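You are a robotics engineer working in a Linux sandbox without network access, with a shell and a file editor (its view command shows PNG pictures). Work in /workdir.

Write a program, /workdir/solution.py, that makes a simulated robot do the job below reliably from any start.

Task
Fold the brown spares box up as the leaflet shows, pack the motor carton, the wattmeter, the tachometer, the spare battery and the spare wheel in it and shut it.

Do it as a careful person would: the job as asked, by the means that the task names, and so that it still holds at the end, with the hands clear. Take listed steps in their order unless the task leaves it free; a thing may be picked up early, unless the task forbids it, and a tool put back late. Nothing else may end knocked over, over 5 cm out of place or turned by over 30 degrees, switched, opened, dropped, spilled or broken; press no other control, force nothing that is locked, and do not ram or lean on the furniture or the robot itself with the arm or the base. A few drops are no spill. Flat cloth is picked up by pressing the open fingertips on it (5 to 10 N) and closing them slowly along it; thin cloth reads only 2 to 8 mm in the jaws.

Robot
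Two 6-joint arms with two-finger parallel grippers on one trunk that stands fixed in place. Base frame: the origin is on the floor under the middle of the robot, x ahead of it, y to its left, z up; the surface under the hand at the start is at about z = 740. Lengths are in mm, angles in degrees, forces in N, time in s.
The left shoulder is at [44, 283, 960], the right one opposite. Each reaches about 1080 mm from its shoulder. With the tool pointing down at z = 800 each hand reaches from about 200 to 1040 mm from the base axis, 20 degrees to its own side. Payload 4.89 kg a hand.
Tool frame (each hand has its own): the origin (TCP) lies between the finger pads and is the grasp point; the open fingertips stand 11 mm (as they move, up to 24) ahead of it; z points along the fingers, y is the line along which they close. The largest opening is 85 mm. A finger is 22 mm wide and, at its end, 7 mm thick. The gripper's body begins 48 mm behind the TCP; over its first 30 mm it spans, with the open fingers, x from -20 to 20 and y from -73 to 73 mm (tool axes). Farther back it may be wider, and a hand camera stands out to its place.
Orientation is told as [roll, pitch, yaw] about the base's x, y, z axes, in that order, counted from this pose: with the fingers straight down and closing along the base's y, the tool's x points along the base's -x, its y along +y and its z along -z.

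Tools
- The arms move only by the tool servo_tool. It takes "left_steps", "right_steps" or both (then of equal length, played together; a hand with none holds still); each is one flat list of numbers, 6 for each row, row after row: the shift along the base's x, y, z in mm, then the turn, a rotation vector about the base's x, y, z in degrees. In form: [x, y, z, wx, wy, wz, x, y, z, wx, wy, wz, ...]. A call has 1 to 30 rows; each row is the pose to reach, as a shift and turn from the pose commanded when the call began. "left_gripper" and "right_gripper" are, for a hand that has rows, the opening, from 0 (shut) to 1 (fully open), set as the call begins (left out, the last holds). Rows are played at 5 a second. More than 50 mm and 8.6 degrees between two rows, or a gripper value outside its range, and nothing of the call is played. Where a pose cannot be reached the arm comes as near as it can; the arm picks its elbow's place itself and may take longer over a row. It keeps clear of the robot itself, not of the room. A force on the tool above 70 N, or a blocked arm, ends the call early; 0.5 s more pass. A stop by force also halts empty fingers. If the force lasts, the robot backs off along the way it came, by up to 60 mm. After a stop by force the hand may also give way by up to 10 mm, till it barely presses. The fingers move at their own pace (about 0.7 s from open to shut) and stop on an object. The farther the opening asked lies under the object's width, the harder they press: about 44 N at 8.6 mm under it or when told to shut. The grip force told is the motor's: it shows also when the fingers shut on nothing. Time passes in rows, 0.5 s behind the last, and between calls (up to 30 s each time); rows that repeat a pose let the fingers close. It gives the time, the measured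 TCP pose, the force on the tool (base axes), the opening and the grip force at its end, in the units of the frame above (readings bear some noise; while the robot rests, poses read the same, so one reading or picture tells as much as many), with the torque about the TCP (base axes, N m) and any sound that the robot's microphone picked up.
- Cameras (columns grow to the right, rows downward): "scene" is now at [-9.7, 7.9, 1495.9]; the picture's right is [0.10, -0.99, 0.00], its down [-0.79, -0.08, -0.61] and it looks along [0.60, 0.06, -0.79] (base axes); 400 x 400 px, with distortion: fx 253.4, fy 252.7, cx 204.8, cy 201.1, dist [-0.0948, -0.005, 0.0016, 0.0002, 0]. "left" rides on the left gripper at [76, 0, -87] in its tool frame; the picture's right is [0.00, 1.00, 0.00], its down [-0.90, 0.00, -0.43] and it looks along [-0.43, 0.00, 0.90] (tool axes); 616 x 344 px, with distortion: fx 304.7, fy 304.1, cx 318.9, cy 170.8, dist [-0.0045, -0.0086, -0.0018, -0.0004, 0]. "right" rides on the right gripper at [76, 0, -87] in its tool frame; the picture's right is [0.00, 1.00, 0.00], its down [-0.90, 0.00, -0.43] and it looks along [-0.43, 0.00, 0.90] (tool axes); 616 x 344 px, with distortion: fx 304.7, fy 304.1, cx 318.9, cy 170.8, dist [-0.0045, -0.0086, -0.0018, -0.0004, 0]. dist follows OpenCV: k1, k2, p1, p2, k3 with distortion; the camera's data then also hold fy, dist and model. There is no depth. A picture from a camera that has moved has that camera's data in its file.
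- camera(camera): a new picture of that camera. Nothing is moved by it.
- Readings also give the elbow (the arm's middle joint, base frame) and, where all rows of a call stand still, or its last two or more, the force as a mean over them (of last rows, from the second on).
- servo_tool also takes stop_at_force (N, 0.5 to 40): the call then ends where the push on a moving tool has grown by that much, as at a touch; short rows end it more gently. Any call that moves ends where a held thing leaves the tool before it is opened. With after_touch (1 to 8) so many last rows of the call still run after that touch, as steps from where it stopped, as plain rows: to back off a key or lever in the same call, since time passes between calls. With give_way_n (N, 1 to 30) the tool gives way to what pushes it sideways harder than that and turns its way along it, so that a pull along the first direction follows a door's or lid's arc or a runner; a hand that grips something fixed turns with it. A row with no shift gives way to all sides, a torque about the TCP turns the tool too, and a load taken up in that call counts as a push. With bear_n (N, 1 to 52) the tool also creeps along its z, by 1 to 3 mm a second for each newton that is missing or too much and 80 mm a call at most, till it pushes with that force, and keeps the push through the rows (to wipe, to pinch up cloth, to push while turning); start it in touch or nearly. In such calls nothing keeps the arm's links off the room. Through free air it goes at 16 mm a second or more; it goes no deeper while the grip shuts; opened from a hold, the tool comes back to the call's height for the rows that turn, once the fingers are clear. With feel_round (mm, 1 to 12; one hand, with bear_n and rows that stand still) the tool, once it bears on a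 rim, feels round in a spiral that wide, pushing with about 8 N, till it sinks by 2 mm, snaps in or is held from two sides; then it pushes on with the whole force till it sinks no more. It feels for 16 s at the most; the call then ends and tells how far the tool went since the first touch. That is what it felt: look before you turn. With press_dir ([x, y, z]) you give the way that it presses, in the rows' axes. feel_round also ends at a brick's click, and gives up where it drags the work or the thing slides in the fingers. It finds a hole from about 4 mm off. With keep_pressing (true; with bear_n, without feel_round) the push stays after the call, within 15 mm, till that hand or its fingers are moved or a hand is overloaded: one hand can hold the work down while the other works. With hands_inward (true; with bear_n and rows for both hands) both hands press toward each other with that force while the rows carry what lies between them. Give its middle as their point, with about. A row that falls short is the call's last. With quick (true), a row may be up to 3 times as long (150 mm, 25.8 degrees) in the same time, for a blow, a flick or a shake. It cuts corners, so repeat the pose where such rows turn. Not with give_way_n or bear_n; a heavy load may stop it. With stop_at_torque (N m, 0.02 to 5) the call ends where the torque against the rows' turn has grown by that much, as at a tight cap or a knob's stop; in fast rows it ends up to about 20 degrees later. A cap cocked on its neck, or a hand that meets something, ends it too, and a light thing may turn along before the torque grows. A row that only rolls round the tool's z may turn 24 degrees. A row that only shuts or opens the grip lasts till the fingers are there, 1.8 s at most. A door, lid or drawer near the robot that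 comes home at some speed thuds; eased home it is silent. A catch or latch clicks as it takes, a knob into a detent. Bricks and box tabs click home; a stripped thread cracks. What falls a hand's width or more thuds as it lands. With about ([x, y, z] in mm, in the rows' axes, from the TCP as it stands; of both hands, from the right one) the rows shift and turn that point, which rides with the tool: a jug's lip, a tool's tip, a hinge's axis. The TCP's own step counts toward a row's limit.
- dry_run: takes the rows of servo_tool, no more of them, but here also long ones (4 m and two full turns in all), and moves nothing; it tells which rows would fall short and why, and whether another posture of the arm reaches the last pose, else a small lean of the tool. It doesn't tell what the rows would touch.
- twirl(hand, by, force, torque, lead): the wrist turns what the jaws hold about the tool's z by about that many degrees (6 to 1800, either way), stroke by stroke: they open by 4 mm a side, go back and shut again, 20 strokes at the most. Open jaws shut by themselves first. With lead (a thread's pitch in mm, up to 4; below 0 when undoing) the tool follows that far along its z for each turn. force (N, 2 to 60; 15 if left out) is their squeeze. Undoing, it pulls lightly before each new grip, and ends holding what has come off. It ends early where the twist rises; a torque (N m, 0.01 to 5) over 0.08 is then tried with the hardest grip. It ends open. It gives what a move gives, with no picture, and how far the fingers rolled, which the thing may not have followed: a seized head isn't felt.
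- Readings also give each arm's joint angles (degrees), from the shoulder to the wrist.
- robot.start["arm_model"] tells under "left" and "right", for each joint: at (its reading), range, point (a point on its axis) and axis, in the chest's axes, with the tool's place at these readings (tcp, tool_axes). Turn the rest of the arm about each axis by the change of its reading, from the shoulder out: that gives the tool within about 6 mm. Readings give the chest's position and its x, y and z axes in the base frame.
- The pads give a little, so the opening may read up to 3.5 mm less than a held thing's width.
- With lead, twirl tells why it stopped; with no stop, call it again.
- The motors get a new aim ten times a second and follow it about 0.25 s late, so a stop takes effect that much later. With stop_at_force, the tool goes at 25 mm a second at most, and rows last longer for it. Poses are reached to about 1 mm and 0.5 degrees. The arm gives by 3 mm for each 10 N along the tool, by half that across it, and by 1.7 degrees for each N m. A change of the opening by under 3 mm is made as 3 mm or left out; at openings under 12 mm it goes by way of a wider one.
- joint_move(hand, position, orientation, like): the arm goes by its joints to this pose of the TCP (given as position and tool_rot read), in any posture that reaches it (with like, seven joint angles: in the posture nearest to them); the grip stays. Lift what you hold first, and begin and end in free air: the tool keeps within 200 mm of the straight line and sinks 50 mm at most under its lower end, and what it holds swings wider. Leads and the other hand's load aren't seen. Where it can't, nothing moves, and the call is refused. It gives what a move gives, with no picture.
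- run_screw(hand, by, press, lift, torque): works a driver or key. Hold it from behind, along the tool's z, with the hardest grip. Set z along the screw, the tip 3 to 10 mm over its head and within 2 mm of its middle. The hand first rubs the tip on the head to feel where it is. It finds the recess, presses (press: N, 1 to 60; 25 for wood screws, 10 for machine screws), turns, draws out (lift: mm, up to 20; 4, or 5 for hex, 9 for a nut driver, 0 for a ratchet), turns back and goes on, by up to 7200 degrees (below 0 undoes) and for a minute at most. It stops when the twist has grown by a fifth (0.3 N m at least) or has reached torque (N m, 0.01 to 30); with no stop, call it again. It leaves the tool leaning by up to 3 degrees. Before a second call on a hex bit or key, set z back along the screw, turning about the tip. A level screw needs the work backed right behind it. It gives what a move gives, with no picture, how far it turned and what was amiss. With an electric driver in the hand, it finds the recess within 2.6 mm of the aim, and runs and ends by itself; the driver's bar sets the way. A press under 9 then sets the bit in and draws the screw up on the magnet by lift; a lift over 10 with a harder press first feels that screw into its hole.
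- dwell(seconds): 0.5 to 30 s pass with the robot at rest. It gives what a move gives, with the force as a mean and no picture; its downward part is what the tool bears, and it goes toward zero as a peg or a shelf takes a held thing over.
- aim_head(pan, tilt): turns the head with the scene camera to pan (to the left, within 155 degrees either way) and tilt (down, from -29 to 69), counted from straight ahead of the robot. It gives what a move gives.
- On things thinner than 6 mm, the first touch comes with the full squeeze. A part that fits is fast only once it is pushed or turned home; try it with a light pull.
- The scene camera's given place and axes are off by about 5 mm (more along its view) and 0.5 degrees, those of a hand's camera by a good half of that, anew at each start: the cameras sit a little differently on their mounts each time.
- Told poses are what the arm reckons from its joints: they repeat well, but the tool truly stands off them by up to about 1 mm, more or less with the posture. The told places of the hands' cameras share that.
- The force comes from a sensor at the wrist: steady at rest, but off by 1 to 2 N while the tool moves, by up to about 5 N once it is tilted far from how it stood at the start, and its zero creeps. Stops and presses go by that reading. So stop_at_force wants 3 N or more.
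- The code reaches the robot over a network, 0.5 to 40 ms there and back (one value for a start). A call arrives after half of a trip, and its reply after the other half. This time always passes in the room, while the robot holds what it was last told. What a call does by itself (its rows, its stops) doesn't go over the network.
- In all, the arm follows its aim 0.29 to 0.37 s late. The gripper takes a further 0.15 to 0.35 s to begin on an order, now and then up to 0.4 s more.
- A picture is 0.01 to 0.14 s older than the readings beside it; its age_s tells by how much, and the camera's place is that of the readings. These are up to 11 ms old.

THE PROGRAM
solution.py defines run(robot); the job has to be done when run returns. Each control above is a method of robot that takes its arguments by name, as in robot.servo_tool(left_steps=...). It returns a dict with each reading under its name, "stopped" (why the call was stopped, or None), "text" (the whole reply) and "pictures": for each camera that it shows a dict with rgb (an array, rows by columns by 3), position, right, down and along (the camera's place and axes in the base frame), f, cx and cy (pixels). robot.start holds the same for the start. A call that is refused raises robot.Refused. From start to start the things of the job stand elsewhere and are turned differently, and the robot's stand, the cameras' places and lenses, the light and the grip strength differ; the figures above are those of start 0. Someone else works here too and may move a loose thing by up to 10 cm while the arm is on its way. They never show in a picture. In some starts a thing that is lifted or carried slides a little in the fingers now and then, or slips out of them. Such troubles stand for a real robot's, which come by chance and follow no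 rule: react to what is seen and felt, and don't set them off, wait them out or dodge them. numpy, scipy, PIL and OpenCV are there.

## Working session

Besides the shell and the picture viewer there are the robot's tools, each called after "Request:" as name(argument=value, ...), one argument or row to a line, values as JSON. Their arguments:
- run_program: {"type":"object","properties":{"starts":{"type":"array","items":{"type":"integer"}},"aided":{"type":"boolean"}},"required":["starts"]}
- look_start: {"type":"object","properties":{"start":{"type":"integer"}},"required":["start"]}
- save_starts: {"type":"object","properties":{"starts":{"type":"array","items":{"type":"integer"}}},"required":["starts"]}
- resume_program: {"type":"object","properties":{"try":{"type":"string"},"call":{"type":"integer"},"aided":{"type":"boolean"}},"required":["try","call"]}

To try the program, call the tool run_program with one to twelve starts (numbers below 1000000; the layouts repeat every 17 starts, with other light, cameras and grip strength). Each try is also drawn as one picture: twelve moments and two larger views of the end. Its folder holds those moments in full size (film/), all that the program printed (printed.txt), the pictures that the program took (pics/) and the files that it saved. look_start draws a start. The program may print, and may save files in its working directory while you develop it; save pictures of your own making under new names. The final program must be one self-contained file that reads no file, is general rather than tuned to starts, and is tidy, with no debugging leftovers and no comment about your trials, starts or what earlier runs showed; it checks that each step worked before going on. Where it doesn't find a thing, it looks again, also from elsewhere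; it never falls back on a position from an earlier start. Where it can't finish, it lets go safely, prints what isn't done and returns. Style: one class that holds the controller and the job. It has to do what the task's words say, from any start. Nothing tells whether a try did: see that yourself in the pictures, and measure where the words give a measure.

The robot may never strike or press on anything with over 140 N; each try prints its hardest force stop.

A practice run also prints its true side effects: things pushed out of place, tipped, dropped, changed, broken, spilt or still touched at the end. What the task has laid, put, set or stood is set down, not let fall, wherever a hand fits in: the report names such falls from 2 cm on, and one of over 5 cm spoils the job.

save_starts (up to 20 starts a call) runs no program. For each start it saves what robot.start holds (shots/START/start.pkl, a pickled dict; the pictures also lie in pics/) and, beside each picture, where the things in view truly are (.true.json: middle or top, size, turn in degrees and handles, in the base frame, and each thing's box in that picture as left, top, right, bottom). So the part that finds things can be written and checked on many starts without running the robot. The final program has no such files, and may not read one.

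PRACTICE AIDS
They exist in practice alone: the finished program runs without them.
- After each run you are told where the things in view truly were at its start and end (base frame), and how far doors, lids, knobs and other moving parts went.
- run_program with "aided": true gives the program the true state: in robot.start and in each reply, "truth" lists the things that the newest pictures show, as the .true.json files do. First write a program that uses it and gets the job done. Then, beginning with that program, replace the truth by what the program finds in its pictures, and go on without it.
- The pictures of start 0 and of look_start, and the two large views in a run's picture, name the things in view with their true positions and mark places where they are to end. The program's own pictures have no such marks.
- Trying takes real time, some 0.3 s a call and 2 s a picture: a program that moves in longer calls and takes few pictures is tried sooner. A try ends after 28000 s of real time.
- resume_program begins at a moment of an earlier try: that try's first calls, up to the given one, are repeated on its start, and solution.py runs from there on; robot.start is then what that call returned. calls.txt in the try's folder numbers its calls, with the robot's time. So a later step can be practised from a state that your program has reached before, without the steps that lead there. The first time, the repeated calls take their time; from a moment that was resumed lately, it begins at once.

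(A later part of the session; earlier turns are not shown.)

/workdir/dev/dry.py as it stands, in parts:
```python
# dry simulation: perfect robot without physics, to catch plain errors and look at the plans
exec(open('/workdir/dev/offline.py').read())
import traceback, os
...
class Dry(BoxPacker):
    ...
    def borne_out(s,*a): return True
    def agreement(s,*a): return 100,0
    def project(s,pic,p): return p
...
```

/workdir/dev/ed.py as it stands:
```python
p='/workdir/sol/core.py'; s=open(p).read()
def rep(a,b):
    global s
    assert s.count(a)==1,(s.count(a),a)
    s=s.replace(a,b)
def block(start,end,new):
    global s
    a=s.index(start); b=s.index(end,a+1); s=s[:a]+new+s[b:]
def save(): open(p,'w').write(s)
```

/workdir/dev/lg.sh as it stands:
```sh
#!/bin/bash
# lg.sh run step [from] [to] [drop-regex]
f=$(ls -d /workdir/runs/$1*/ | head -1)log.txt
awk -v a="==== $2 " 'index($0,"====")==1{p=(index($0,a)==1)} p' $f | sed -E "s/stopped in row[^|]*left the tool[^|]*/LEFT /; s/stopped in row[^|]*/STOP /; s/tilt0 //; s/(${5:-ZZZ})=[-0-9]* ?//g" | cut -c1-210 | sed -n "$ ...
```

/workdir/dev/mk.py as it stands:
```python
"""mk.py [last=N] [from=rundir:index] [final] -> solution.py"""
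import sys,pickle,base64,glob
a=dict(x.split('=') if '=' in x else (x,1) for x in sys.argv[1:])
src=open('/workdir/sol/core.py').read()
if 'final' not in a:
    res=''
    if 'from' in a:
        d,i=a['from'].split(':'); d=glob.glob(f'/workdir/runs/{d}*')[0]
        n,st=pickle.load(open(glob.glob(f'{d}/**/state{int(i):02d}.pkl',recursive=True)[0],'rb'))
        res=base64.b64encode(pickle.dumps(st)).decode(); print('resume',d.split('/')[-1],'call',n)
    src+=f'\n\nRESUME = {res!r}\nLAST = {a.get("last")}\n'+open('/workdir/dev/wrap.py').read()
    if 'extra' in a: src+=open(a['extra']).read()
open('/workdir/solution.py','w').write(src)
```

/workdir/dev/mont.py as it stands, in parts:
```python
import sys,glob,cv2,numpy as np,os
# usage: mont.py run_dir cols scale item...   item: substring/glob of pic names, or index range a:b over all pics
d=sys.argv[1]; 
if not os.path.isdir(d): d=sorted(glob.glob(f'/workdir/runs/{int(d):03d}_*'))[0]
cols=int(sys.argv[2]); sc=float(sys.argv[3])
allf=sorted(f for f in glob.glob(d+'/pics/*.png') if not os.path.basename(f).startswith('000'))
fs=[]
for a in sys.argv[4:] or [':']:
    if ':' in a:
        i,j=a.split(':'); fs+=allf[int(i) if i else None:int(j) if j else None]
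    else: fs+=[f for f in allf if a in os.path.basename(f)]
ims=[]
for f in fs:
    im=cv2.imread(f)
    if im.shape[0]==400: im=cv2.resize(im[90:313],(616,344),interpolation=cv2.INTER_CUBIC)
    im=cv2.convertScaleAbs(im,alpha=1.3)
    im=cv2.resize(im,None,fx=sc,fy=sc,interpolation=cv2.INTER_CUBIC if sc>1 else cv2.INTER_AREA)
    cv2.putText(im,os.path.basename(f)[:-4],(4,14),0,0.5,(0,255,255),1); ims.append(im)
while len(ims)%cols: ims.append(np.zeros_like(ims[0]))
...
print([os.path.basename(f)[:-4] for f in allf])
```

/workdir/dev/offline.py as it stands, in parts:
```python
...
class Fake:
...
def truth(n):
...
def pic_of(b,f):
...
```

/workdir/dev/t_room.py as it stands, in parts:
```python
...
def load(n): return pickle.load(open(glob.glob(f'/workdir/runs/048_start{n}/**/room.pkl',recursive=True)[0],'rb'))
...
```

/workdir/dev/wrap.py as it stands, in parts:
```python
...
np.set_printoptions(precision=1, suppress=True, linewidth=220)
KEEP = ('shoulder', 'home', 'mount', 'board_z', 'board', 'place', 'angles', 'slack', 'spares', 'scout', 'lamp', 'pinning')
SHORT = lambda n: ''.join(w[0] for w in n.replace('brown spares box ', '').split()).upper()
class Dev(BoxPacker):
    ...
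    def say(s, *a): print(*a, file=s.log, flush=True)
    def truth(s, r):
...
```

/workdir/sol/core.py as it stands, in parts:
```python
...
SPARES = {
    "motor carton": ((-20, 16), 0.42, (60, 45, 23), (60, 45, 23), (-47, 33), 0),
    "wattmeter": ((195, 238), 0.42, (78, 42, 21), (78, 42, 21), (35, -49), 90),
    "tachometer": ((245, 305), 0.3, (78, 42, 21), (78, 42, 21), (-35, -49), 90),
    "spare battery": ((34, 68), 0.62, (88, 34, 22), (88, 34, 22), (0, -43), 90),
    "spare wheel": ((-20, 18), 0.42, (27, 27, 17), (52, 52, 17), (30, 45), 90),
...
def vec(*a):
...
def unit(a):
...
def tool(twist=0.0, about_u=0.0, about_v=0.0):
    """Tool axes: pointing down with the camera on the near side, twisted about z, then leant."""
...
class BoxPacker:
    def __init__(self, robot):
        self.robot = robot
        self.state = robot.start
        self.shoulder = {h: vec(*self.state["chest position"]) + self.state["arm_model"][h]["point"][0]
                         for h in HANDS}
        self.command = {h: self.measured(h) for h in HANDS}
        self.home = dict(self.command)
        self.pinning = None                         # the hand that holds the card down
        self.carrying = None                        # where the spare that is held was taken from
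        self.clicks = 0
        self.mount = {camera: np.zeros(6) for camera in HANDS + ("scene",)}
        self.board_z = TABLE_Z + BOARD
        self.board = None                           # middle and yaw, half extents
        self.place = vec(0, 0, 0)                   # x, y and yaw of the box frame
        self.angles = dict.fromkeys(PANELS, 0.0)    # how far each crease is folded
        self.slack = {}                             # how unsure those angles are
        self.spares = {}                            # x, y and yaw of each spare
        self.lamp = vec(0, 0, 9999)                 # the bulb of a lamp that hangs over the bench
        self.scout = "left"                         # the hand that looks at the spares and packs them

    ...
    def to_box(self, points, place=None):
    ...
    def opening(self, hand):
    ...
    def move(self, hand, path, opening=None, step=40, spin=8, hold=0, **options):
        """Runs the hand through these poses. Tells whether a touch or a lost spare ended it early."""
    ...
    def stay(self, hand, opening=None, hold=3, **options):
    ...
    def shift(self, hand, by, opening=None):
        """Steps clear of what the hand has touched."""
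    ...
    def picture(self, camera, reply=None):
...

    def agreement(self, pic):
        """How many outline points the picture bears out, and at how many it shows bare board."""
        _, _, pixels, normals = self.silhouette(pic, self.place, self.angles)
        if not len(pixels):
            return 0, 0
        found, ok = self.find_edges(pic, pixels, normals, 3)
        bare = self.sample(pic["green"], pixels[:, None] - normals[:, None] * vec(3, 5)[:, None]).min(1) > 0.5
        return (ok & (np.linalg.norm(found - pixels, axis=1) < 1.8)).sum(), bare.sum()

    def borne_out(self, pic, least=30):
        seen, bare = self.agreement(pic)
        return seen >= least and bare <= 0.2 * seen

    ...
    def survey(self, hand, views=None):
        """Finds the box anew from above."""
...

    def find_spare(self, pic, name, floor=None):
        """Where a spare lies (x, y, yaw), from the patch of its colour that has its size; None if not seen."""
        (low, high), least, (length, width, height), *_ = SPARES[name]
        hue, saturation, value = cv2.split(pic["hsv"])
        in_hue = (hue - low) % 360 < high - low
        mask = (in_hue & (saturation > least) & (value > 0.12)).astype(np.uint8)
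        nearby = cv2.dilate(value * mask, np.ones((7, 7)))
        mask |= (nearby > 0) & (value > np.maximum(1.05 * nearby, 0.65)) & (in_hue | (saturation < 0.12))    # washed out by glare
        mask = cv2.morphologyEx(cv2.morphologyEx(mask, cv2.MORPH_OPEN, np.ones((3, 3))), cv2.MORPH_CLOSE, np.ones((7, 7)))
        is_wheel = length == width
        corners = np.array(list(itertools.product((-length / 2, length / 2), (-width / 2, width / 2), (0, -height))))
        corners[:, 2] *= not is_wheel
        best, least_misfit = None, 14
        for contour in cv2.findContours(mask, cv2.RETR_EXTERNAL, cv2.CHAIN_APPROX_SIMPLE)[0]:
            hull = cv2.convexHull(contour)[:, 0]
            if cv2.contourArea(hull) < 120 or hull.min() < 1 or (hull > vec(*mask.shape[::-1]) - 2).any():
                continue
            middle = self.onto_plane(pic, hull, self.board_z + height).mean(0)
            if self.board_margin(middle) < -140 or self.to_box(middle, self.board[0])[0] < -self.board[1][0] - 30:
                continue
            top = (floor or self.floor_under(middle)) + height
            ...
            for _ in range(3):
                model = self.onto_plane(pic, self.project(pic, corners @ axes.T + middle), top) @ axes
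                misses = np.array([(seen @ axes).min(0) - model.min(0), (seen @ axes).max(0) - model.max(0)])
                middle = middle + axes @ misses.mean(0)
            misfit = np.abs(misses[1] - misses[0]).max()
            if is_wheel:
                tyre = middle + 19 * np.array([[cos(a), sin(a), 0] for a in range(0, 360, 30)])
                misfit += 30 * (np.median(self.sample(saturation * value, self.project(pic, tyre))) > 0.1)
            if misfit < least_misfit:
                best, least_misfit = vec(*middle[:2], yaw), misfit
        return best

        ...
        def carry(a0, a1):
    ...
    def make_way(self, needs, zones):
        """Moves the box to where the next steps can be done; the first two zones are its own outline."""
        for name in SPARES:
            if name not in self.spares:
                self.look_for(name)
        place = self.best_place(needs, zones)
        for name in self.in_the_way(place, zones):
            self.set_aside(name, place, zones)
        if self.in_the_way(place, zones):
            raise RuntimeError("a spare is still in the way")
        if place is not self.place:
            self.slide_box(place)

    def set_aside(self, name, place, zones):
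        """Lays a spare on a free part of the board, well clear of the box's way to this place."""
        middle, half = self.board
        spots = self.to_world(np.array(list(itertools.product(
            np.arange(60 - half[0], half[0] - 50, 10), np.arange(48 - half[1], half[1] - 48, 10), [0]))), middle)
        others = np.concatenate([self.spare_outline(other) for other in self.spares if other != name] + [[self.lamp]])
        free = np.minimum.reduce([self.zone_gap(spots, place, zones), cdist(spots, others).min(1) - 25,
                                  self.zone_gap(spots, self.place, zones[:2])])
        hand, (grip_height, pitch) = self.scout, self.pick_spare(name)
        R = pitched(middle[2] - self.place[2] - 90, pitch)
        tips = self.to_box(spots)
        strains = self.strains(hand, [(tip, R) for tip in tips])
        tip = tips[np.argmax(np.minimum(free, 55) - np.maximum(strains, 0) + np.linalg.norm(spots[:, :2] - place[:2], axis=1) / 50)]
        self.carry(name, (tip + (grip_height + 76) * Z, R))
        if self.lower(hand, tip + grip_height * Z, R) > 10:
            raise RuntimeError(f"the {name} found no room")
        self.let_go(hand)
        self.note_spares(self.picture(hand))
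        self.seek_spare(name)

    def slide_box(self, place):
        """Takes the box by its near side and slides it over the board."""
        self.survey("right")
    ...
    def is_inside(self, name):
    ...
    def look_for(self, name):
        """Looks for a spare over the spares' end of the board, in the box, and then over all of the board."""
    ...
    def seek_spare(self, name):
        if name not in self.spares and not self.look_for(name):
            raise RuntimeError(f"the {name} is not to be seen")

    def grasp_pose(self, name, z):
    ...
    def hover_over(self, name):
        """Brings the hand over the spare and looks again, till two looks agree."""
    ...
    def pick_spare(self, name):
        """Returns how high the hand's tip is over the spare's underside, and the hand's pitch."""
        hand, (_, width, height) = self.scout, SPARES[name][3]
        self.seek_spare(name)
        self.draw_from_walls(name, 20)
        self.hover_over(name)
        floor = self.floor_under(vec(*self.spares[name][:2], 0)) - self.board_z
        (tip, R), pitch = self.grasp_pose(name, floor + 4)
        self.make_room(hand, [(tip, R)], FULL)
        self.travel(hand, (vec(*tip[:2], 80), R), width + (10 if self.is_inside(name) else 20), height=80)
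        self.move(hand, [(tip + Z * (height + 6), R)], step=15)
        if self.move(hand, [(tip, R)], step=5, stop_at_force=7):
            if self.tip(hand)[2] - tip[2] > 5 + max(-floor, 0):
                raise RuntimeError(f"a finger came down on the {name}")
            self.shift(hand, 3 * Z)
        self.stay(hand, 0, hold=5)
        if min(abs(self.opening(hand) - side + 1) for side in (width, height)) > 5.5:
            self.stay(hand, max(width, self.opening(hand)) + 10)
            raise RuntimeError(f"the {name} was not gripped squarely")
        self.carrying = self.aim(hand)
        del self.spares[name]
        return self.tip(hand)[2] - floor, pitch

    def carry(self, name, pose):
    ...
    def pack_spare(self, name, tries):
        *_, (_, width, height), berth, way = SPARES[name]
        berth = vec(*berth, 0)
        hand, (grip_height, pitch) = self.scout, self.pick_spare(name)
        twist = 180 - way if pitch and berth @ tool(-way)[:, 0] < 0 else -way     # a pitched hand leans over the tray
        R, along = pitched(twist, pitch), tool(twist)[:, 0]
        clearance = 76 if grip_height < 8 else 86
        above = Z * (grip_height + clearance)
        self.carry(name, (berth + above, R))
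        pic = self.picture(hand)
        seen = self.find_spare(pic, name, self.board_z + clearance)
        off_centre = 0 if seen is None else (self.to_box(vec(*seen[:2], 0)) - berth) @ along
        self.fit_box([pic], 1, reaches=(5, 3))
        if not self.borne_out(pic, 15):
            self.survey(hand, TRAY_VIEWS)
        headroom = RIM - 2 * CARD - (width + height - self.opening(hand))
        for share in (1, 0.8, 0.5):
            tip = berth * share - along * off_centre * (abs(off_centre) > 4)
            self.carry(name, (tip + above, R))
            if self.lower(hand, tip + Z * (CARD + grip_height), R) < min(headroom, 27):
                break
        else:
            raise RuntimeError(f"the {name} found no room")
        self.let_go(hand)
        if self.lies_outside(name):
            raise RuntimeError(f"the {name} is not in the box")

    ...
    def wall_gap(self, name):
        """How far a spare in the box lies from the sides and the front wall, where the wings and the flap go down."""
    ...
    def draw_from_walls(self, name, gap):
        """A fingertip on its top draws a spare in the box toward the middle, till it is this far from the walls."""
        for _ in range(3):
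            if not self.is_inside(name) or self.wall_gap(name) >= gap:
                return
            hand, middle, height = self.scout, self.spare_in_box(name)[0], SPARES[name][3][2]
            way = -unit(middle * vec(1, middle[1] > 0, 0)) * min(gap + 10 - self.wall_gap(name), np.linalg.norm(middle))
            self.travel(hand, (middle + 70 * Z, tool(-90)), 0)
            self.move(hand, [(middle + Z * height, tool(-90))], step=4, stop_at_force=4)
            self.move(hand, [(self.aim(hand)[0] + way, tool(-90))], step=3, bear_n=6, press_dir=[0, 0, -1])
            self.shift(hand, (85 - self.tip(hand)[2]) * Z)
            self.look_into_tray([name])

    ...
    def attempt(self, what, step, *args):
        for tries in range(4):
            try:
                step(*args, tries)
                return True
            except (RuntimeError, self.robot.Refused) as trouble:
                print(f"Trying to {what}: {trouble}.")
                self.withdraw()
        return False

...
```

View /workdir/runs/051_start16/film.png

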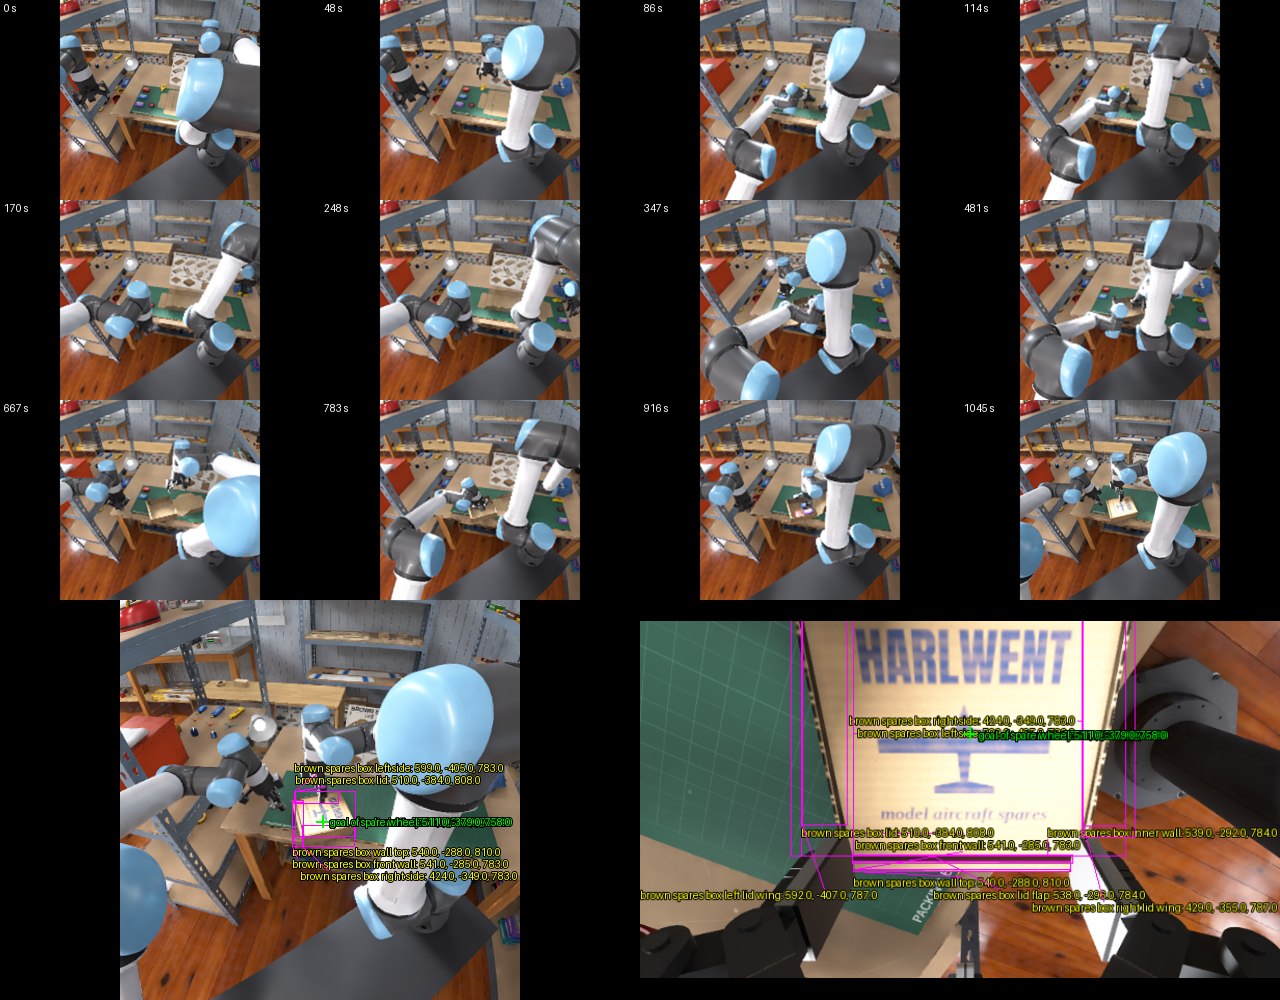

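```bash
cd /workdir; grep "====\|!!!!\|PIN\|PLACE\|reach" runs/051_start16/log.txt | cut -c1-150; dev/lg.sh 051_start16 26 1 40 "LS|RS|LFE|RFE|FW|IW|WT" | cut -c1-190
```

```text
==== 17 fold the flap (call 1)
    PIN left [ -45.  -225.     9.2] [  0.  -38.6 -10.4] strain 4
==== 18 stand the lid up (call 20)
    PIN left [  0.  -25.    5.4] [  0. -20.  -0.] strain -37
==== 19 pack the motor carton (call 41)
==== 20 pack the wattmeter (call 58)
==== 21 pack the tachometer (call 73)
==== 22 spread the meters (call 88)
==== 23 pack the spare battery (call 92)
==== 24 pack the spare wheel (call 109)
==== 25 check the packing (call 124)
==== 26 shut the lid (call 126)
==== 26 shut the lid (call 126)
127 992.2 picture_from   R tip[ -0.2  69.8 170.3] F[ 0.5  0.3 -0.7] o84.7 | err[-0.6  1.6  0.6] LBE=85 RBE=86 
128 PIC right
    FIT [ 511.4 -375.4  -17.4] (93, 0) NBE=90 FBE=84 BW=36 L=9 NW=99 F=70 | err[-0.6  1.6  0.6] LBE=85 RBE=86 
129 996.4 make_room      R tip[ -60.3 -259.5  169.9] F[0.2 0.3 0.3] o84.7 | err[-0.6  1.6  0.6] BW=35 LBE=85 LLW=95 L=3 RBE=86 RLW=92 
130 1001.3 shut_lid       L tip[ -0.4 109.5  12. ] F[-0.2 -1.  -0.6] o0.0 | err[-0.6  1.6  0.6] L=3 RLW=92 
131 1007.4 shut_lid       R tip[   0.4 -362.3   11.4] F[ 2.5 -0.2  2.1] o0.0 | err[-0.6  1.6  0.6] L=3 
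132 1008.7 shut_lid       R tip[   0.  -320.5   12.2] F[ 2.5 -0.2  2. ] o0.0 | err[-0.6  1.6  0.6] L=3 
133 1013.1 shut_lid       R tip[ -0.4 -42.2 204.8] F[ 2.6 -1.5  1.6] o0.0 | err[-0.6  1.6  0.6] LLW=95 L=22 RLW=92 
134 1017.6 shut_lid       R tip[ -0.1  52.1 116. ] F[ 2.3 -0.3  2.4] o0.0 | err[-0.6  1.6  0.6] LLW=95 L=69 RLW=92 
135 1021.3 shut_lid       L tip[ 0.2 95.6 57. ] F[ 0.1  1.4 -0.6] o0.0 | err[-0.6  1.6  0.6] LLW=95 L=69 RLW=92 
136 1023.8 shut_lid       R tip[-0.  59.  88.6] F[ 2.1 -1.1  3.3] o0.0 | err[-0.6  1.6  0.6] LLW=95 L=82 RLW=92 
137 1025.0 shut_lid       L tip[ -0.4 135.6  58.3] F[-0.3 -1.1 -0.8] o0.0 | err[-0.6  1.6  0.6] LLW=95 L=82 RLW=92 
139 1033.6 shut_lid       R tip[ 0.2 61.  61. ] F[ 2.3 -0.   2.1] o0.0 | err[-0.6  1.6  0.6] LLW=95 L=93 RLW=92 
140 1034.8 shut_lid       R tip[ -0.6  60.8 120.6] F[ 2.5 -0.   1.1] o0.0 | err[-0.6  1.6  0.6] LLW=95 L=93 RLW=92 
142 1043.9 picture_from   R tip[  0.1  11.1 140.4] F[ 0.5  0.1 -0.5] o85.1 | err[-0.6  1.6  0.6] LLW=95 L=93 RLW=92 
143 PIC right
    FIT [ 510.5 -376.   -18.2] (49, 0) BW=88 L=92 | err[-1.5  1.  -0.2] LLW=95 L=93 LF=87 RLW=92 
144 1045.2 lift_clear     L tip[ -0.9 135.7 109.8] F[ 0.  -1.  -0.9] o0.0 | err[-1.5  1.  -0.2] LLW=95 L=93 LF=87 RLW=92 
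```

```bash
cd /workdir; dev/lg.sh 050_start8 11 1 22 "LS|RS|LFE|RFE|LBE|RBE|NS|FS|NFE|FFE|NBE|FBE" | cut -c1-170; grep -h "Trying" runs/04[2-9]*/printed.txt runs/05*/printed.txt | sort | uniq -c | sort -rn | cut -c1-170
```

```text
==== 11 fold and lock the front wall (call 125)
126 275.3 make_room      R tip[ -59.9 -259.9  170.3] F[0.1 0.3 0. ] o85.2 | err[ 1.6 -0.3 -0.1] 
127 278.3 picture_from   L tip[-59.8 -19.5 220.3] F[-0.7  0.6  1. ] o85.2 | err[ 1.6 -0.3 -0.1] 
128 PIC left
    FIT [ 642.6 -103.4   -0.8] (248, 0) | err[-0.4  1.6  0.2] 
    PIN right [  0.  -50.    5.4] [ 0. 20. -0.] strain -306
129 282.7 hold_for       L tip[ -0.3 226.9   7.7] F[1.3 0.8 0.2] o54.3 | err[-0.4  1.6  0.2] 
130 286.5 pin            R tip[  0.  -50.1  11.6] F[-0.8 -0.9  0.2] o0.0 | err[-0.4  1.6  0.2] 
131 288.3 pin            R tip[  0.4 -50.2   2.9] F[-7.  -1.9 25.7] o0.0 | err[-0.4  1.6  0.2] 
132 PIC left
    FIT [ 642.7 -103.4   -0.9] (0, 9) | err[-0.3  1.6  0.1] 
!!!! RuntimeError('the box has moved')
133 290.7 lift_clear     L tip[ -0.8 226.3 109. ] F[-0.3 -0.   0.7] o54.3 | err[-0.3  1.6  0.1] 
134 292.1 lift_clear     R tip[ -0.7 -49.7  99.3] F[-0.4 -0.7 -0.4] o0.0 | err[-0.3  1.6  0.1] 
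135 294.3 make_room      R tip[ -59.6 -260.1  170.2] F[ 0.1  0.6 -0.1] o0.0 | err[-0.3  1.6  0.1] 
136 299.1 picture_from   L tip[-59.8 -19.6 219.7] F[0.3 0.  0.5] o85.2 | err[-0.3  1.6  0.1] 
137 PIC left
    FIT [ 643.4 -103.6   -0.8] (224, 0) | err[0.4 1.4 0.2] 
    PIN right [  0.  -50.    5.4] [ 0. 20. -0.] strain -305
138 303.5 hold_for       L tip[ -0.8 227.    8.5] F[0.7 0.2 0.8] o54.3 | err[0.4 1.4 0.2] 
139 306.3 pin            R tip[  0.4 -49.8  12.1] F[-0.5 -0.4 -0.4] o0.0 | err[0.4 1.4 0.2] 
140 308.1 pin            R tip[  0.6 -49.7   2.8] F[-7.2 -1.7 25.8] o0.0 | err[-0.6  1.4  0.2] 
      4 Trying to make way for the walls: the right hand fell short of its goal.
      4 Trying to fold the near back ear: there is no room to hold the card down.
      3 Trying to pack the spare wheel: the spare wheel found no room.
      3 Trying to pack the spare battery: the spare battery was not gripped squarely.
      3 Trying to pack the spare battery: the spare battery found no room.
      3 Trying to lay the lid back: the right hand was stopped in row 2 (right hand): the arm was blocked (forearm on something outside); the commanded pose is now the me
      3 Trying to fold and lock the front wall: the tabs did not click home.
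      2 Trying to pack the spare battery: the left hand was stopped in row 5 (left hand): the arm was blocked (forearm on something outside); the commanded pose is now th
      2 Trying to fold the flap: the left hand fell short of its goal.
      1 Trying to pack the wattmeter: a finger came down on the wattmeter.
      1 Trying to pack the tachometer: the tachometer was not gripped squarely.
      1 Trying to pack the spare wheel: the spare wheel slipped from the fingers.
      1 Trying to pack the spare battery: the spare battery slipped from the fingers.
      1 Trying to pack the spare battery: the left hand was stopped in row 5 (left hand): the arm was blocked; the commanded pose is now the measured one.
      1 Trying to make way for the walls: the tachometer was not gripped squarely.
      1 Trying to lay the lid back: the right hand was stopped in row 4 (right hand): the arm was blocked; the commanded pose is now the measured one.
      1 Trying to fold the near wing: the near wing does not stand.
      1 Trying to fold the near wing: the edge slipped off the finger.
      1 Trying to fold the flap: the right hand was stopped in row 10 (left hand): the force on the tool passed its limit at 93 N (the readings are from after the stop) (
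      1 Trying to fold the flap: the right hand was stopped in row 10 (left hand): the force on the tool passed its limit at 84 N (the readings are from after the stop) (
      1 Trying to fold and lock the front wall: the box has moved.
```

```bash
cd /workdir; for r in runs/049_* runs/050_*; do awk '/^==== 1[01] fold and/{p=1} p&&/FIT/{n++; if(n==2){print FILENAME, $0; exit}}' $r/log.txt | cut -c1-80; done; ls runs/050_start8/pics | grep png | sed -n 30,42p | tr '\n' ' '; python3 dev/mont.py runs/050_start8 2 1 131_ 140_ >/dev/null; sed -n 1,400p runs/050_start8/log.txt | grep -A3 "^141"| cut -c1-100
```

```text
runs/049_start11/log.txt     FIT [684.9 -36.    9.7] (1, 0) NFE=83 NBE=83 NS=83 
runs/049_start14/log.txt     FIT [631.9 -82.8   0.8] (12, 0) NFE=83 NBE=83 NS=82
runs/049_start2/log.txt     FIT [ 676.6 -136.     1.4] (12, 0) NFE=82 NBE=83 NS=
runs/049_start4/log.txt     FIT [660.  -70.5   0.4] (11, 0) NFE=82 NBE=83 NS=83 
runs/049_start9/log.txt     FIT [ 619.5 -166.7   -2.2] (13, 0) NFE=82 NBE=83 NS=
runs/050_start1/log.txt     FIT [ 643.5 -115.6   -0.6] (10, 6) NFE=81 NBE=83 NS=
runs/050_start10/log.txt     FIT [ 631.7 -123.6    0.8] (12, 5) NFE=82 NBE=83 NS
runs/050_start12/log.txt     FIT [ 688.3 -109.2    1.5] (13, 0) NFE=82 NBE=83 NS
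runs/050_start15/log.txt     FIT [ 667.1 -169.9    0.6] (8, 0) NFE=82 NBE=83 NS=
runs/050_start16/log.txt     FIT [ 479.6 -414.5  -17.7] (4, 0) NFE=83 NBE=83 NS=
runs/050_start8/log.txt     FIT [ 642.7 -103.4   -0.9] (0, 9) NFE=81 NBE=82 NS=8
124_left.png 126_right.png 131_right.png 139_right.png 142_right.png 146_right.png 154_right.png 158_left.png 162_left.png 168_left.png 172_left.png 220_right.png 225_right.png 141 PIC left
    FIT [ 644.4 -103.6   -1. ] (10, 5) NFE=81 NBE=82 NS=82 FFE=79 FBE=84 FS=82 | err[ 0.4  1.4 -0. ]
142 310.0 fold_front_wal L tip[ -2.8 227.3   8.7] F[0.7 0.6 1.4] o44.5 | err[ 0.4  1.4 -0. ] tilt0 L
143 310.8 lift_edge      L tip[ -1.3 226.9   8. ] F[0.7 0.3 1.2] o44.5 | err[ 0.4  0.4 -0. ] tilt0 L
```

```bash
cd /workdir; python3 dev/mont.py runs/050_start8 2 1 158_ 162_ 168_ 172_ >/dev/null
```

```text
(no output)
```

View /workdir/pics/m.png

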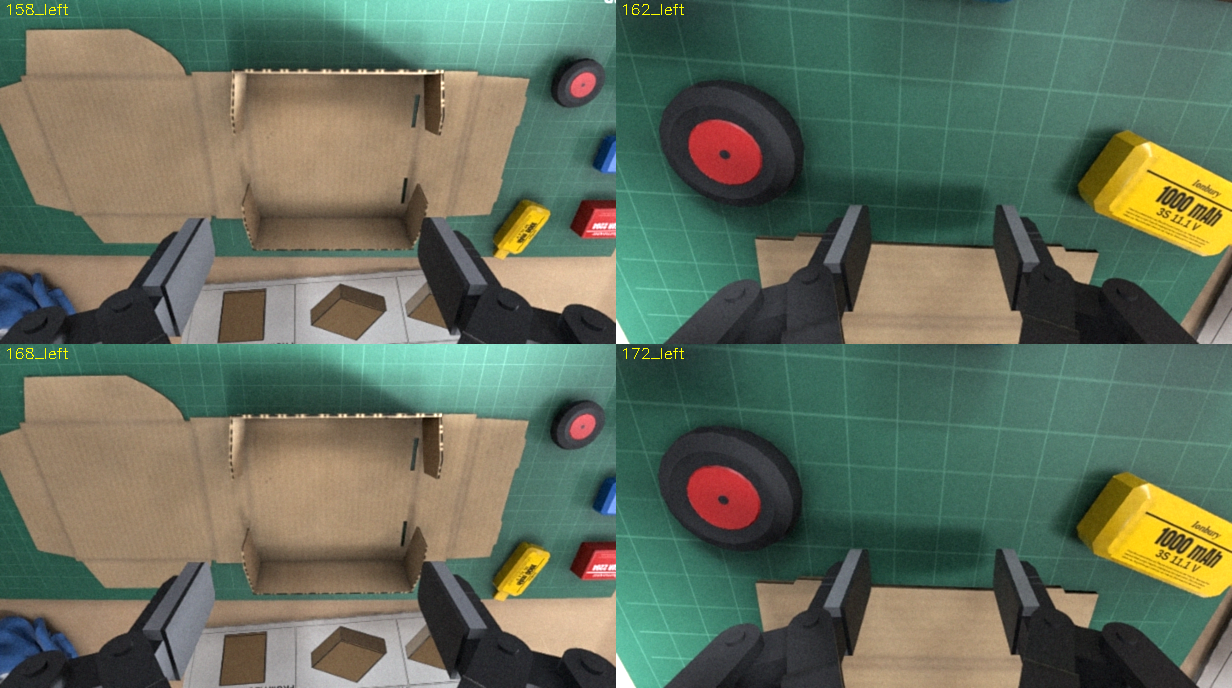

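```bash
cd /workdir; python3 - <<'E'
exec(open('/workdir/dev/ed.py').read())
rep('''    def agreement(self, pic):
        """How many outline points the picture bears out, and at how many it shows bare board."""''','''    def agreement(self, pic, inset=3):
        """How many outline points the picture bears out, and at how many it shows bare board this far inside."""''')
rep("normals[:, None] * vec(3, 5)[:, None]).min(1) > 0.5","normals[:, None] * vec(inset, inset + 2)[:, None]).min(1) > 0.5")
rep("""        seen, bare = self.agreement(pic)
        if bare > 8""","""        seen, bare = self.agreement(pic, 10)
        if bare > 8""")
rep("""        self.clicks = 0
        self.mount""","""        self.station = None                         # what the steps under way need of the box's place
        self.clicks = 0
        self.mount""")
rep("""        for name in SPARES:
            if name not in self.spares:
                self.look_for(name)
""","""        self.station = needs, zones
        for name in SPARES:
            if name not in self.spares:
                self.look_for(name)
""")
rep("""            try:
                step(*args, tries)
                return True
            except (RuntimeError, self.robot.Refused) as trouble:
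""","""            try:
                if tries > 1 and self.station:      # the box may have been moved out of reach
                    self.survey("right")
                    self.make_way(*self.station)
                step(*args, tries)
                return True
            except Exception as trouble:
""")
save()
E
sed -i "s/'lamp', 'pinning')/'lamp', 'pinning', 'station')/" dev/wrap.py; sed -i 's/def agreement(s,\*a)/def agreement(s,*a)/' dev/dry.py
grep -B3 -A14 "slipped from" runs/049_start2/log.txt | sed -E 's/\| .*//' | cut -c1-200;  grep -B3 -A8 "slipped from" runs/04[2-7]*/log.txt | sed -E 's/\| .*//' | cut -c20-200
```

```text
345 780.2 pick_spare     L tip[209.  282.5   8.6] F[ 0.3 -1.1  0.9] o54.0 
346 782.7 pick_spare     L tip[208.9 282.4   8.6] F[ 0.5 -0.9  1.1] o35.3 
347 784.0 carry          L tip[197.8 264.6  94.7] F[ 1.1 -0.9  0.9] o0.0 stopped in row 4 (left hand): the held thing left the tool; the commanded pose is now the measured one 
!!!! RuntimeError('the spare battery slipped from the fingers')
348 785.1 lift_clear     L tip[197.7 264.8 109.9] F[ 0.8 -1.1  0.4] o0.0 
349 786.2 lift_clear     R tip[  -2.7 -351.1  109.9] F[ 1.1 -2.8 -1.2] o60.4 
350 789.9 picture_from   L tip[ 42.5 254.5 220. ] F[ 0.2 -0.7  0. ] o85.1 
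351 PIC left
    SPARES cart[-48.8  23.1]e[-2.  -9.1  1.8] watt[ 54.6 -53.6]e[-1.2 -0.9 -1.5] tach[-59.2 -52.7]e[-1.  -3.1  0.5] batt[225.1 281.6]e[-4.7  5.3 -5.1] whee[-30.7 254.5]e[ -1.    1.5 -89.8]
    GRASP [224.9 284.3  89.9] [-67.8  16.7   1.5] room 46
352 792.8 hover_over     L tip[224.7 284.8  90.1] F[ 1.  -0.6  1.1] o85.1 
353 PIC left
    SPARES batt[226.1 281.5]e[-3.8  5.2  0.2]
    GRASP [226.3 284.6  -4.1] [-63.2  18.7  -1.4] room 15
354 795.2 pick_spare     L tip[226.2 284.8  80.3] F[ 1.4 -1.1  0.2] o54.3 
355 796.7 pick_spare     L tip[226.4 284.9  23. ] F[ 1.1 -1.2  0.6] o54.3 
356 798.6 pick_spare     L tip[226.5 284.9   5.8] F[ 1.2 -1.   1.4] o54.3 stopped in row 6 (left hand): the force on the tool changed by as much as was asked; the commanded pose now li 
357 799.7 pick_spare     L tip[226.5 284.6   7.7] F[ 1.6 -1.1  0.9] o54.3 
g.txt-433 918.9 pick_spare     L tip[-133.5  294.7    4. ] F[ 1.1  0.3 -0.1] o72.0 
g.txt-434 921.2 pick_spare     L tip[-133.6  294.7    3.9] F[ 1.1  0.4 -0.2] o50.4 
g.txt-435 923.1 carry          L tip[-50.3 168.3  80.3] F[ 1.1  0.3 -0.4] o10.1 stopped in row 6 (left hand): the held thing left the tool; the commanded pose is now the measured on
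g.txt:!!!! RuntimeError('the spare wheel slipped from the fingers')
g.txt-436 924.2 lift_clear     L tip[-50.5 168.8 109.8] F[ 0.9 -0.5 -0.5] o0.0 
```

```bash
cd /workdir; python3 - <<'E'
exec(open('/workdir/dev/ed.py').read())
rep("""        self.seek_spare(name)
        self.draw_from_walls(name, 20)
        self.hover_over(name)
""","""        self.hover_over(name)
""")
rep("width + (10 if self.is_inside(name) else 20), height=80)","width + 20, height=80)")
rep("""        *_, (_, width, height), berth, way = SPARES[name]
        berth = vec(*berth, 0)
""","""        *_, (_, width, height), berth, way = SPARES[name]
        berth = vec(*berth, 0)
        self.seek_spare(name)
        self.draw_from_walls(name, 8)
        if self.is_inside(name):        # it slipped from the fingers over the box
            return
""")
save()
E
cat > dev/x_drop.py <<'E'

DROPS = {"motor carton": ((58, -58), 25, 60), "wattmeter": ((20, 78), -90, 62), "spare battery": ((-45, -30), -60, 60), "spare wheel": ((-30, 93), -90, 62)}
_pack = BoxPacker.pack_spare
def pack_spare(s, name, tries):
    if tries == 0 and name in DROPS:
        at, tw, z = DROPS.pop(name)
        s.pick_spare(name)
        s.carry(name, (vec(*at, 80), tool(tw)))
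        s.move(s.scout, [(vec(*at, z + 4), tool(tw))])
        s.carrying = None
        s.stay(s.scout, s.opening(s.scout) + 25)
        s.shift(s.scout, 50 * Z)
        s.picture(s.scout); s.truth(s.last); t = s.T[name]
        s.say('    TRUE', name, s.to_box(vec(*t['centre'])), t['yaw'] - s.place[2], t['tilt'])
        raise RuntimeError("dropped on purpose")
    _pack(s, name, tries)
BoxPacker.pack_spare = pack_spare
E
python3 dev/mk.py from=050_start1:19 extra=dev/x_drop.py
```

```text
resume 050_start15 call 299
```

```bash
cd /workdir; sed -i "s|d=glob.glob(f'/workdir/runs/{d}\*')\[0\]|d=sorted(glob.glob(f'/workdir/runs/{d}*'))[0]|" dev/mk.py; sed -i 's|f=$(ls -d /workdir/runs/$1\*/ \| head -1)log.txt|f=/workdir/runs/$1/log.txt|' dev/lg.sh; head -3 dev/lg.sh | tail -1; python3 dev/mk.py from=050_start1:19 extra=dev/x_drop.py
```

```text
f=/workdir/runs/$1/log.txt
resume 050_start1 call 271
```

Request:
resume_program(
  try="050_start1",
  call=271,
  aided=true,
)

```text
start 1: the program ran to its end; ended at 707 s after 60 calls; force stops 0; side effects: motor carton was let fall 3 cm into its place; picture: runs/052_start1/film.png
truly, at the start (base frame, mm): brown spares box middle [640.0, -114.0, 756.0], turned 179.0 degrees; motor carton middle [733.0, 239.0, 766.0], turned -91.0 degrees; brown spares box inside top [640.0, -115.0, 758.0], turned 179.0 degrees; wattmeter middle [643.0, 240.0, 765.0], turned -91.0 degrees; tachometer middle [553.0, 240.0, 765.0], turned -91.0 degrees; spare battery middle [736.0, 128.0, 766.0], turned -178.0 degrees; spare wheel middle [562.0, 142.0, 763.0], turned -91.0 degrees; brown spares box right side middle [522.0, -113.0, 756.0], turned to 0.0 degrees (shut 90.0, open 0.0); brown spares box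 right back ear middle [521.0, -235.0, 756.0], turned to 0.0 degrees (shut 90.0, open 0.0); packing board middle [635.0, -155.0, 747.0], turned -91.0 degrees; brown spares box back wall middle [639.0, -237.0, 756.0], turned to -0.0 degrees (shut 90.0, open 0.0); brown spares box right front ear middle [523.0, 10.0, 756.0], turned to -0.0 degrees (shut 90.0, open 0.0); brown spares box front wall middle [641.0, 10.0, 756.0], turned to -0.0 degrees (shut 90.0, open 0.0); brown spares box right lid wing middle [530.0, -358.0, 756.0], turned to 0.0 degrees (shut 90.0, open 0.0); brown spares box wall top middle [641.0, 39.0, 756.0], turned to -0.0 degrees (shut 90.0, open 0.0); brown spares box left side middle [758.0, -115.0, 756.0], turned to 0.0 degrees (shut 90.0, open 0.0)
truly, at the end (base frame, mm): brown spares box middle [659.0, -119.0, 756.0], turned 179.0 degrees; motor carton middle [716.0, -184.0, 789.0], turned 17.0 degrees; brown spares box inside top [659.0, -121.0, 758.0], turned 179.0 degrees; tachometer middle [554.0, 240.0, 765.0], turned -91.0 degrees; spare battery middle [737.0, 128.0, 766.0], turned -178.0 degrees; spare wheel middle [563.0, 142.0, 763.0], turned -91.0 degrees; brown spares box lid flap middle [655.0, -393.0, 924.0], turned to 69.6 degrees (shut 90.0, open 0.0); brown spares box right lid wing middle [570.0, -318.0, 864.0], turned to 94.1 degrees (shut 90.0, open 0.0); brown spares box lid middle [656.0, -330.0, 846.0], turned to 3.2 degrees (shut 90.0, open 0.0); brown spares box left lid wing middle [741.0, -320.0, 864.0], turned to 94.3 degrees (shut 90.0, open 0.0); brown spares box wall top middle [660.0, -26.0, 810.0], turned to 85.4 degrees (shut 90.0, open 0.0); brown spares box right back ear middle [595.0, -214.0, 784.0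], turned to 84.5 degrees (shut 90.0, open 0.0); brown spares box back wall middle [657.0, -237.0, 772.0], turned to 36.0 degrees (shut 90.0, open 0.0); brown spares box left side middle [751.0, -121.0, 783.0], turned to 88.9 degrees (shut 90.0, open 0.0); brown spares box inner wall middle [660.0, -30.0, 784.0], turned to 93.8 degrees (shut 90.0, open 0.0); brown spares box front wall middle [660.0, -22.0, 783.0], turned to 89.5 degrees (shut 90.0, open 0.0)
truly, parts that move: brown spares box right side turns from 90 (shut) to 0 (open) degrees: 0 at the start, 0 to 147 on the way, 89 at the end; brown spares box right back ear turns from 90 (shut) to 0 (open) degrees: 0 at the start, -28.3 to 148.1 on the way, 84.5 at the end; brown spares box back wall turns from 90 (shut) to 0 (open) degrees: -0 at the start, -0 to 90.5 on the way, 36 at the end; brown spares box right front ear turns from 90 (shut) to 0 (open) degrees: -0 at the start, -28.4 to 145.9 on the way, 89.6 at the end; brown spares box front wall turns from 90 (shut) to 0 (open) degrees: -0 at the start, -0 to 93 on the way, 89.5 at the end; brown spares box right lid wing turns from 90 (shut) to 0 (open) degrees: 0 at the start, 0 to 160.9 on the way, 94.1 at the end; brown spares box wall top turns from 90 (shut) to 0 (open) degrees: -0 at the start, -0 to 85.7 on the way, 85.4 at the end; brown spares box left side turns from 90 (shut) to 0 (open) degrees: 0 at the start, 0 to 146.3 on the way, 88.9 at the end
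Trying to pack the motor carton: dropped on purpose.
Trying to pack the motor carton: the motor carton is not to be seen.
Trying to pack the motor carton: the motor carton is not to be seen.
Trying to pack the motor carton: the motor carton is not to be seen.
Not done: pack the motor carton, pack the wattmeter, pack the tachometer, spread the meters, pack the spare battery, pack the spare wheel, check the packing, shut the lid.
t=707
```

```bash
cd /workdir; sed -E 's/\| .*//' runs/052_start1/log.txt | sed -n 8,34p | cut -c1-200; ls runs/052_start1/pics | grep png | head -8 | tr '\n' ' '; python3 dev/mont.py runs/052_start1 2 1 1:5 >/dev/null
```

```text
  5 626.3 pick_spare     L tip[ 71.3 360.9  38.8] F[0.1 0.5 0.3] o65.2 
  6 628.1 pick_spare     L tip[ 71.  361.4   9. ] F[ 0.5 -0.2  0.4] o65.2 
  7 630.6 pick_spare     L tip[ 71.  361.4   9.4] F[ 0.5 -0.6  0.4] o46.0 
  8 635.7 carry          L tip[ 57.6 -57.8  80.1] F[ 0.  -0.4 -0.8] o46.0 
  9 637.4 pack_spare     L tip[ 58.  -57.8  62.5] F[ 0.  -0.4 -1.4] o46.0 
 10 640.4 pack_spare     L tip[ 58.  -57.8  64.2] F[-0.7 -0.9 -0.4] o71.6 
 11 641.7 pack_spare     L tip[ 58.3 -58.  114.2] F[-0.7 -0.  -0.6] o71.6 
 12 PIC left
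    TRUE motor carton [ 58.1 -60.3  34. ] 17.855712295357115 52
!!!! RuntimeError('dropped on purpose')
 13 642.9 lift_clear     R tip[  -3.1 -343.9  110. ] F[-2.2 -0.  -0.2] o60.4 
 14 647.8 picture_from   L tip[-25.8 266.4 219.9] F[-0.3 -1.1 -0.6] o85.1 
 15 PIC left
    SPARES batt[ 75.4 247.5]e[ 0.9 -4.5 -0.1] whee[-98.4 260. ]e[  1.3  -3.4 -28.2]
 16 650.3 picture_from   L tip[ -0.1  80.3 219.9] F[-0.6 -0.5 -0.6] o85.1 
 17 PIC left
    SPARES
 18 652.8 picture_from   L tip[ 84.9 268.2 219.7] F[ 0.6 -0.5 -1.4] o85.1 
 19 PIC left
    SPARES batt[ 75.5 247.9]e[ 1.  -4.1  0.5] whee[-98.6 260.4]e[  1.1  -3.1 -14.4]
 20 655.3 picture_from   L tip[-116.9  336.4  219.8] F[-0.3 -1.1 -0.7] o85.1 
 21 PIC left
    SPARES watt[-18.8 358.2]e[ 1.3 -3.4  0.5] tach[-109.4  358.2]e[ 0.8 -3.1  0.5] batt[ 76.6 247.4]e[ 2.1 -4.6  0. ] whee[-98.5 260. ]e[  1.2  -3.5 -89.6]
 22 658.0 picture_from   R tip[ -21.3 -363.2  220.4] F[-1.  -0.1 -0.8] o85.1 
 23 PIC right
    SPARES
 24 660.7 picture_from   L tip[-24.3  86.5 220.5] F[-0.   0.7 -0.8] o85.1 
319_left.png 329_left.png 332_left.png 334_left.png 336_left.png 338_left.png 340_right.png 342_left.png 
```

View /workdir/pics/m.png

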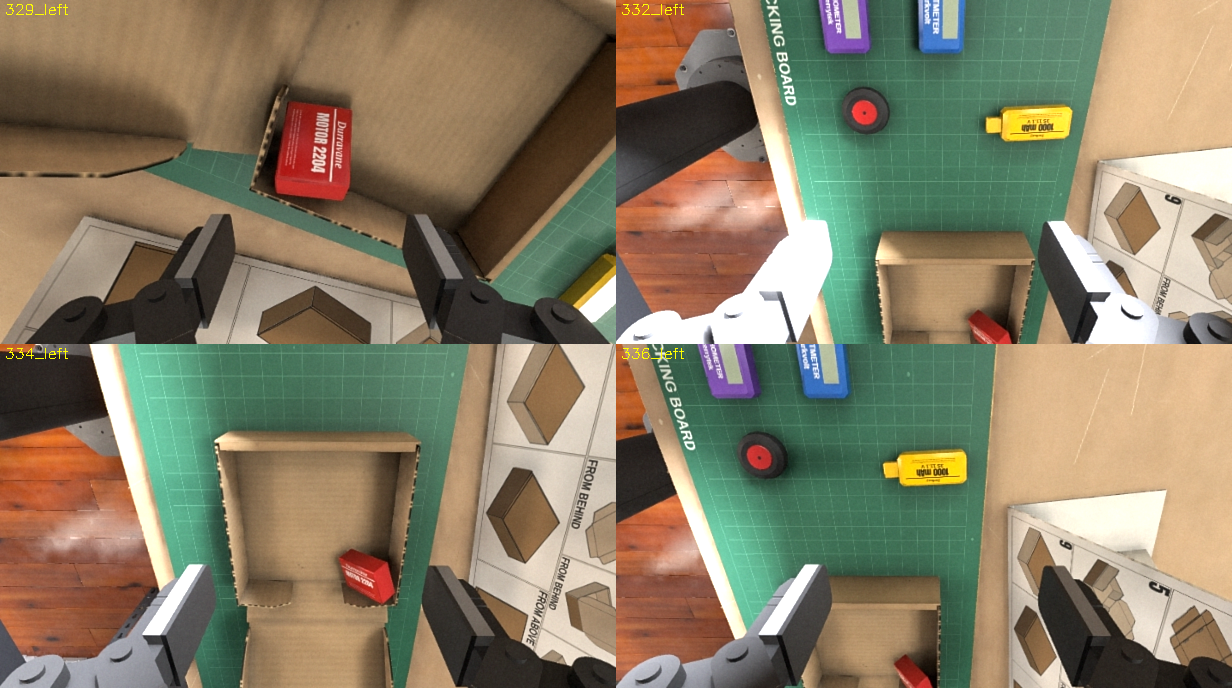

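```bash
cd /workdir; cat > /tmp/f.py <<'E'
exec(open('/workdir/dev/offline.py').read())
import core, inspect, textwrap
b=BoxPacker(Fake(1)); n,st=pickle.load(open('/workdir/runs/052_start1/state19.pkl','rb')); b.__dict__.update(st)
src=textwrap.dedent(inspect.getsource(BoxPacker.find_spare)).replace("        if misfit < least_misfit:","        print(name,self.to_box(middle),np.round(size),round(yaw),misses[1]-misses[0],round(misfit))\n        if misfit < least_misfit:")
ns=dict(vars(core)); exec(src,ns)
for f in ['329_left','334_left','342_left']:
    pic=pic_of(b,f'/workdir/runs/052_start1/pics/{f}.png'); print(f); ns['find_spare'](b,pic,'motor carton')
E
python3 /tmp/f.py
```

```text
329_left
motor carton [ 65.7 -55.2  26. ] [73. 57.] 17 [ 7.7 12.1  0. ] 12
334_left
motor carton [ 66.  -79.1  26. ] [58. 92.] 145 [21.5  3.3  0. ] 21
342_left
motor carton [ 67.9 -79.2  26. ] [58. 96.] 147 [23.5  4.1  0. ] 23
```

```bash
cd /workdir; python3 - <<'E'
exec(open('/workdir/dev/ed.py').read())
rep("best, least_misfit = None, 14","best, least_misfit = None, 32 if name in self.tumbled else 14")
rep("""        self.lamp = vec(0, 0, 9999) ""","""        self.tumbled = set()                        # spares that may not lie flat any more
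        self.lamp = vec(0, 0, 9999) """)
rep("""        if name not in self.spares and not self.look_for(name):
            raise""","""        if name not in self.spares and not self.look_for(name):
            self.tumbled.add(name)
            raise""")
rep("""            self.carrying = None
            raise RuntimeError(f"the {name} slipped""","""            self.carrying = None
            self.tumbled.add(name)
            raise RuntimeError(f"the {name} slipped""")
rep("""            way = -unit(middle * vec(1, middle[1] > 0, 0)) * min(gap + 10 - self.wall_gap(name), np.linalg.norm(middle))
""","""            middle = np.clip(middle, -72, 72)
            way = -unit(middle) * min(gap + 15 - self.wall_gap(name), np.linalg.norm(middle))
""")
save()
E
sed -i "s/        raise RuntimeError(\"dropped on purpose\")/        s.tumbled.add(name)\n        raise RuntimeError(\"dropped on purpose\")/" dev/x_drop.py; sed -i "s/'pinning', 'station')/'pinning', 'station', 'tumbled')/" dev/wrap.py; python3 dev/mk.py from=050_start1:19 extra=dev/x_drop.py
```

```text
resume 050_start1 call 271
```

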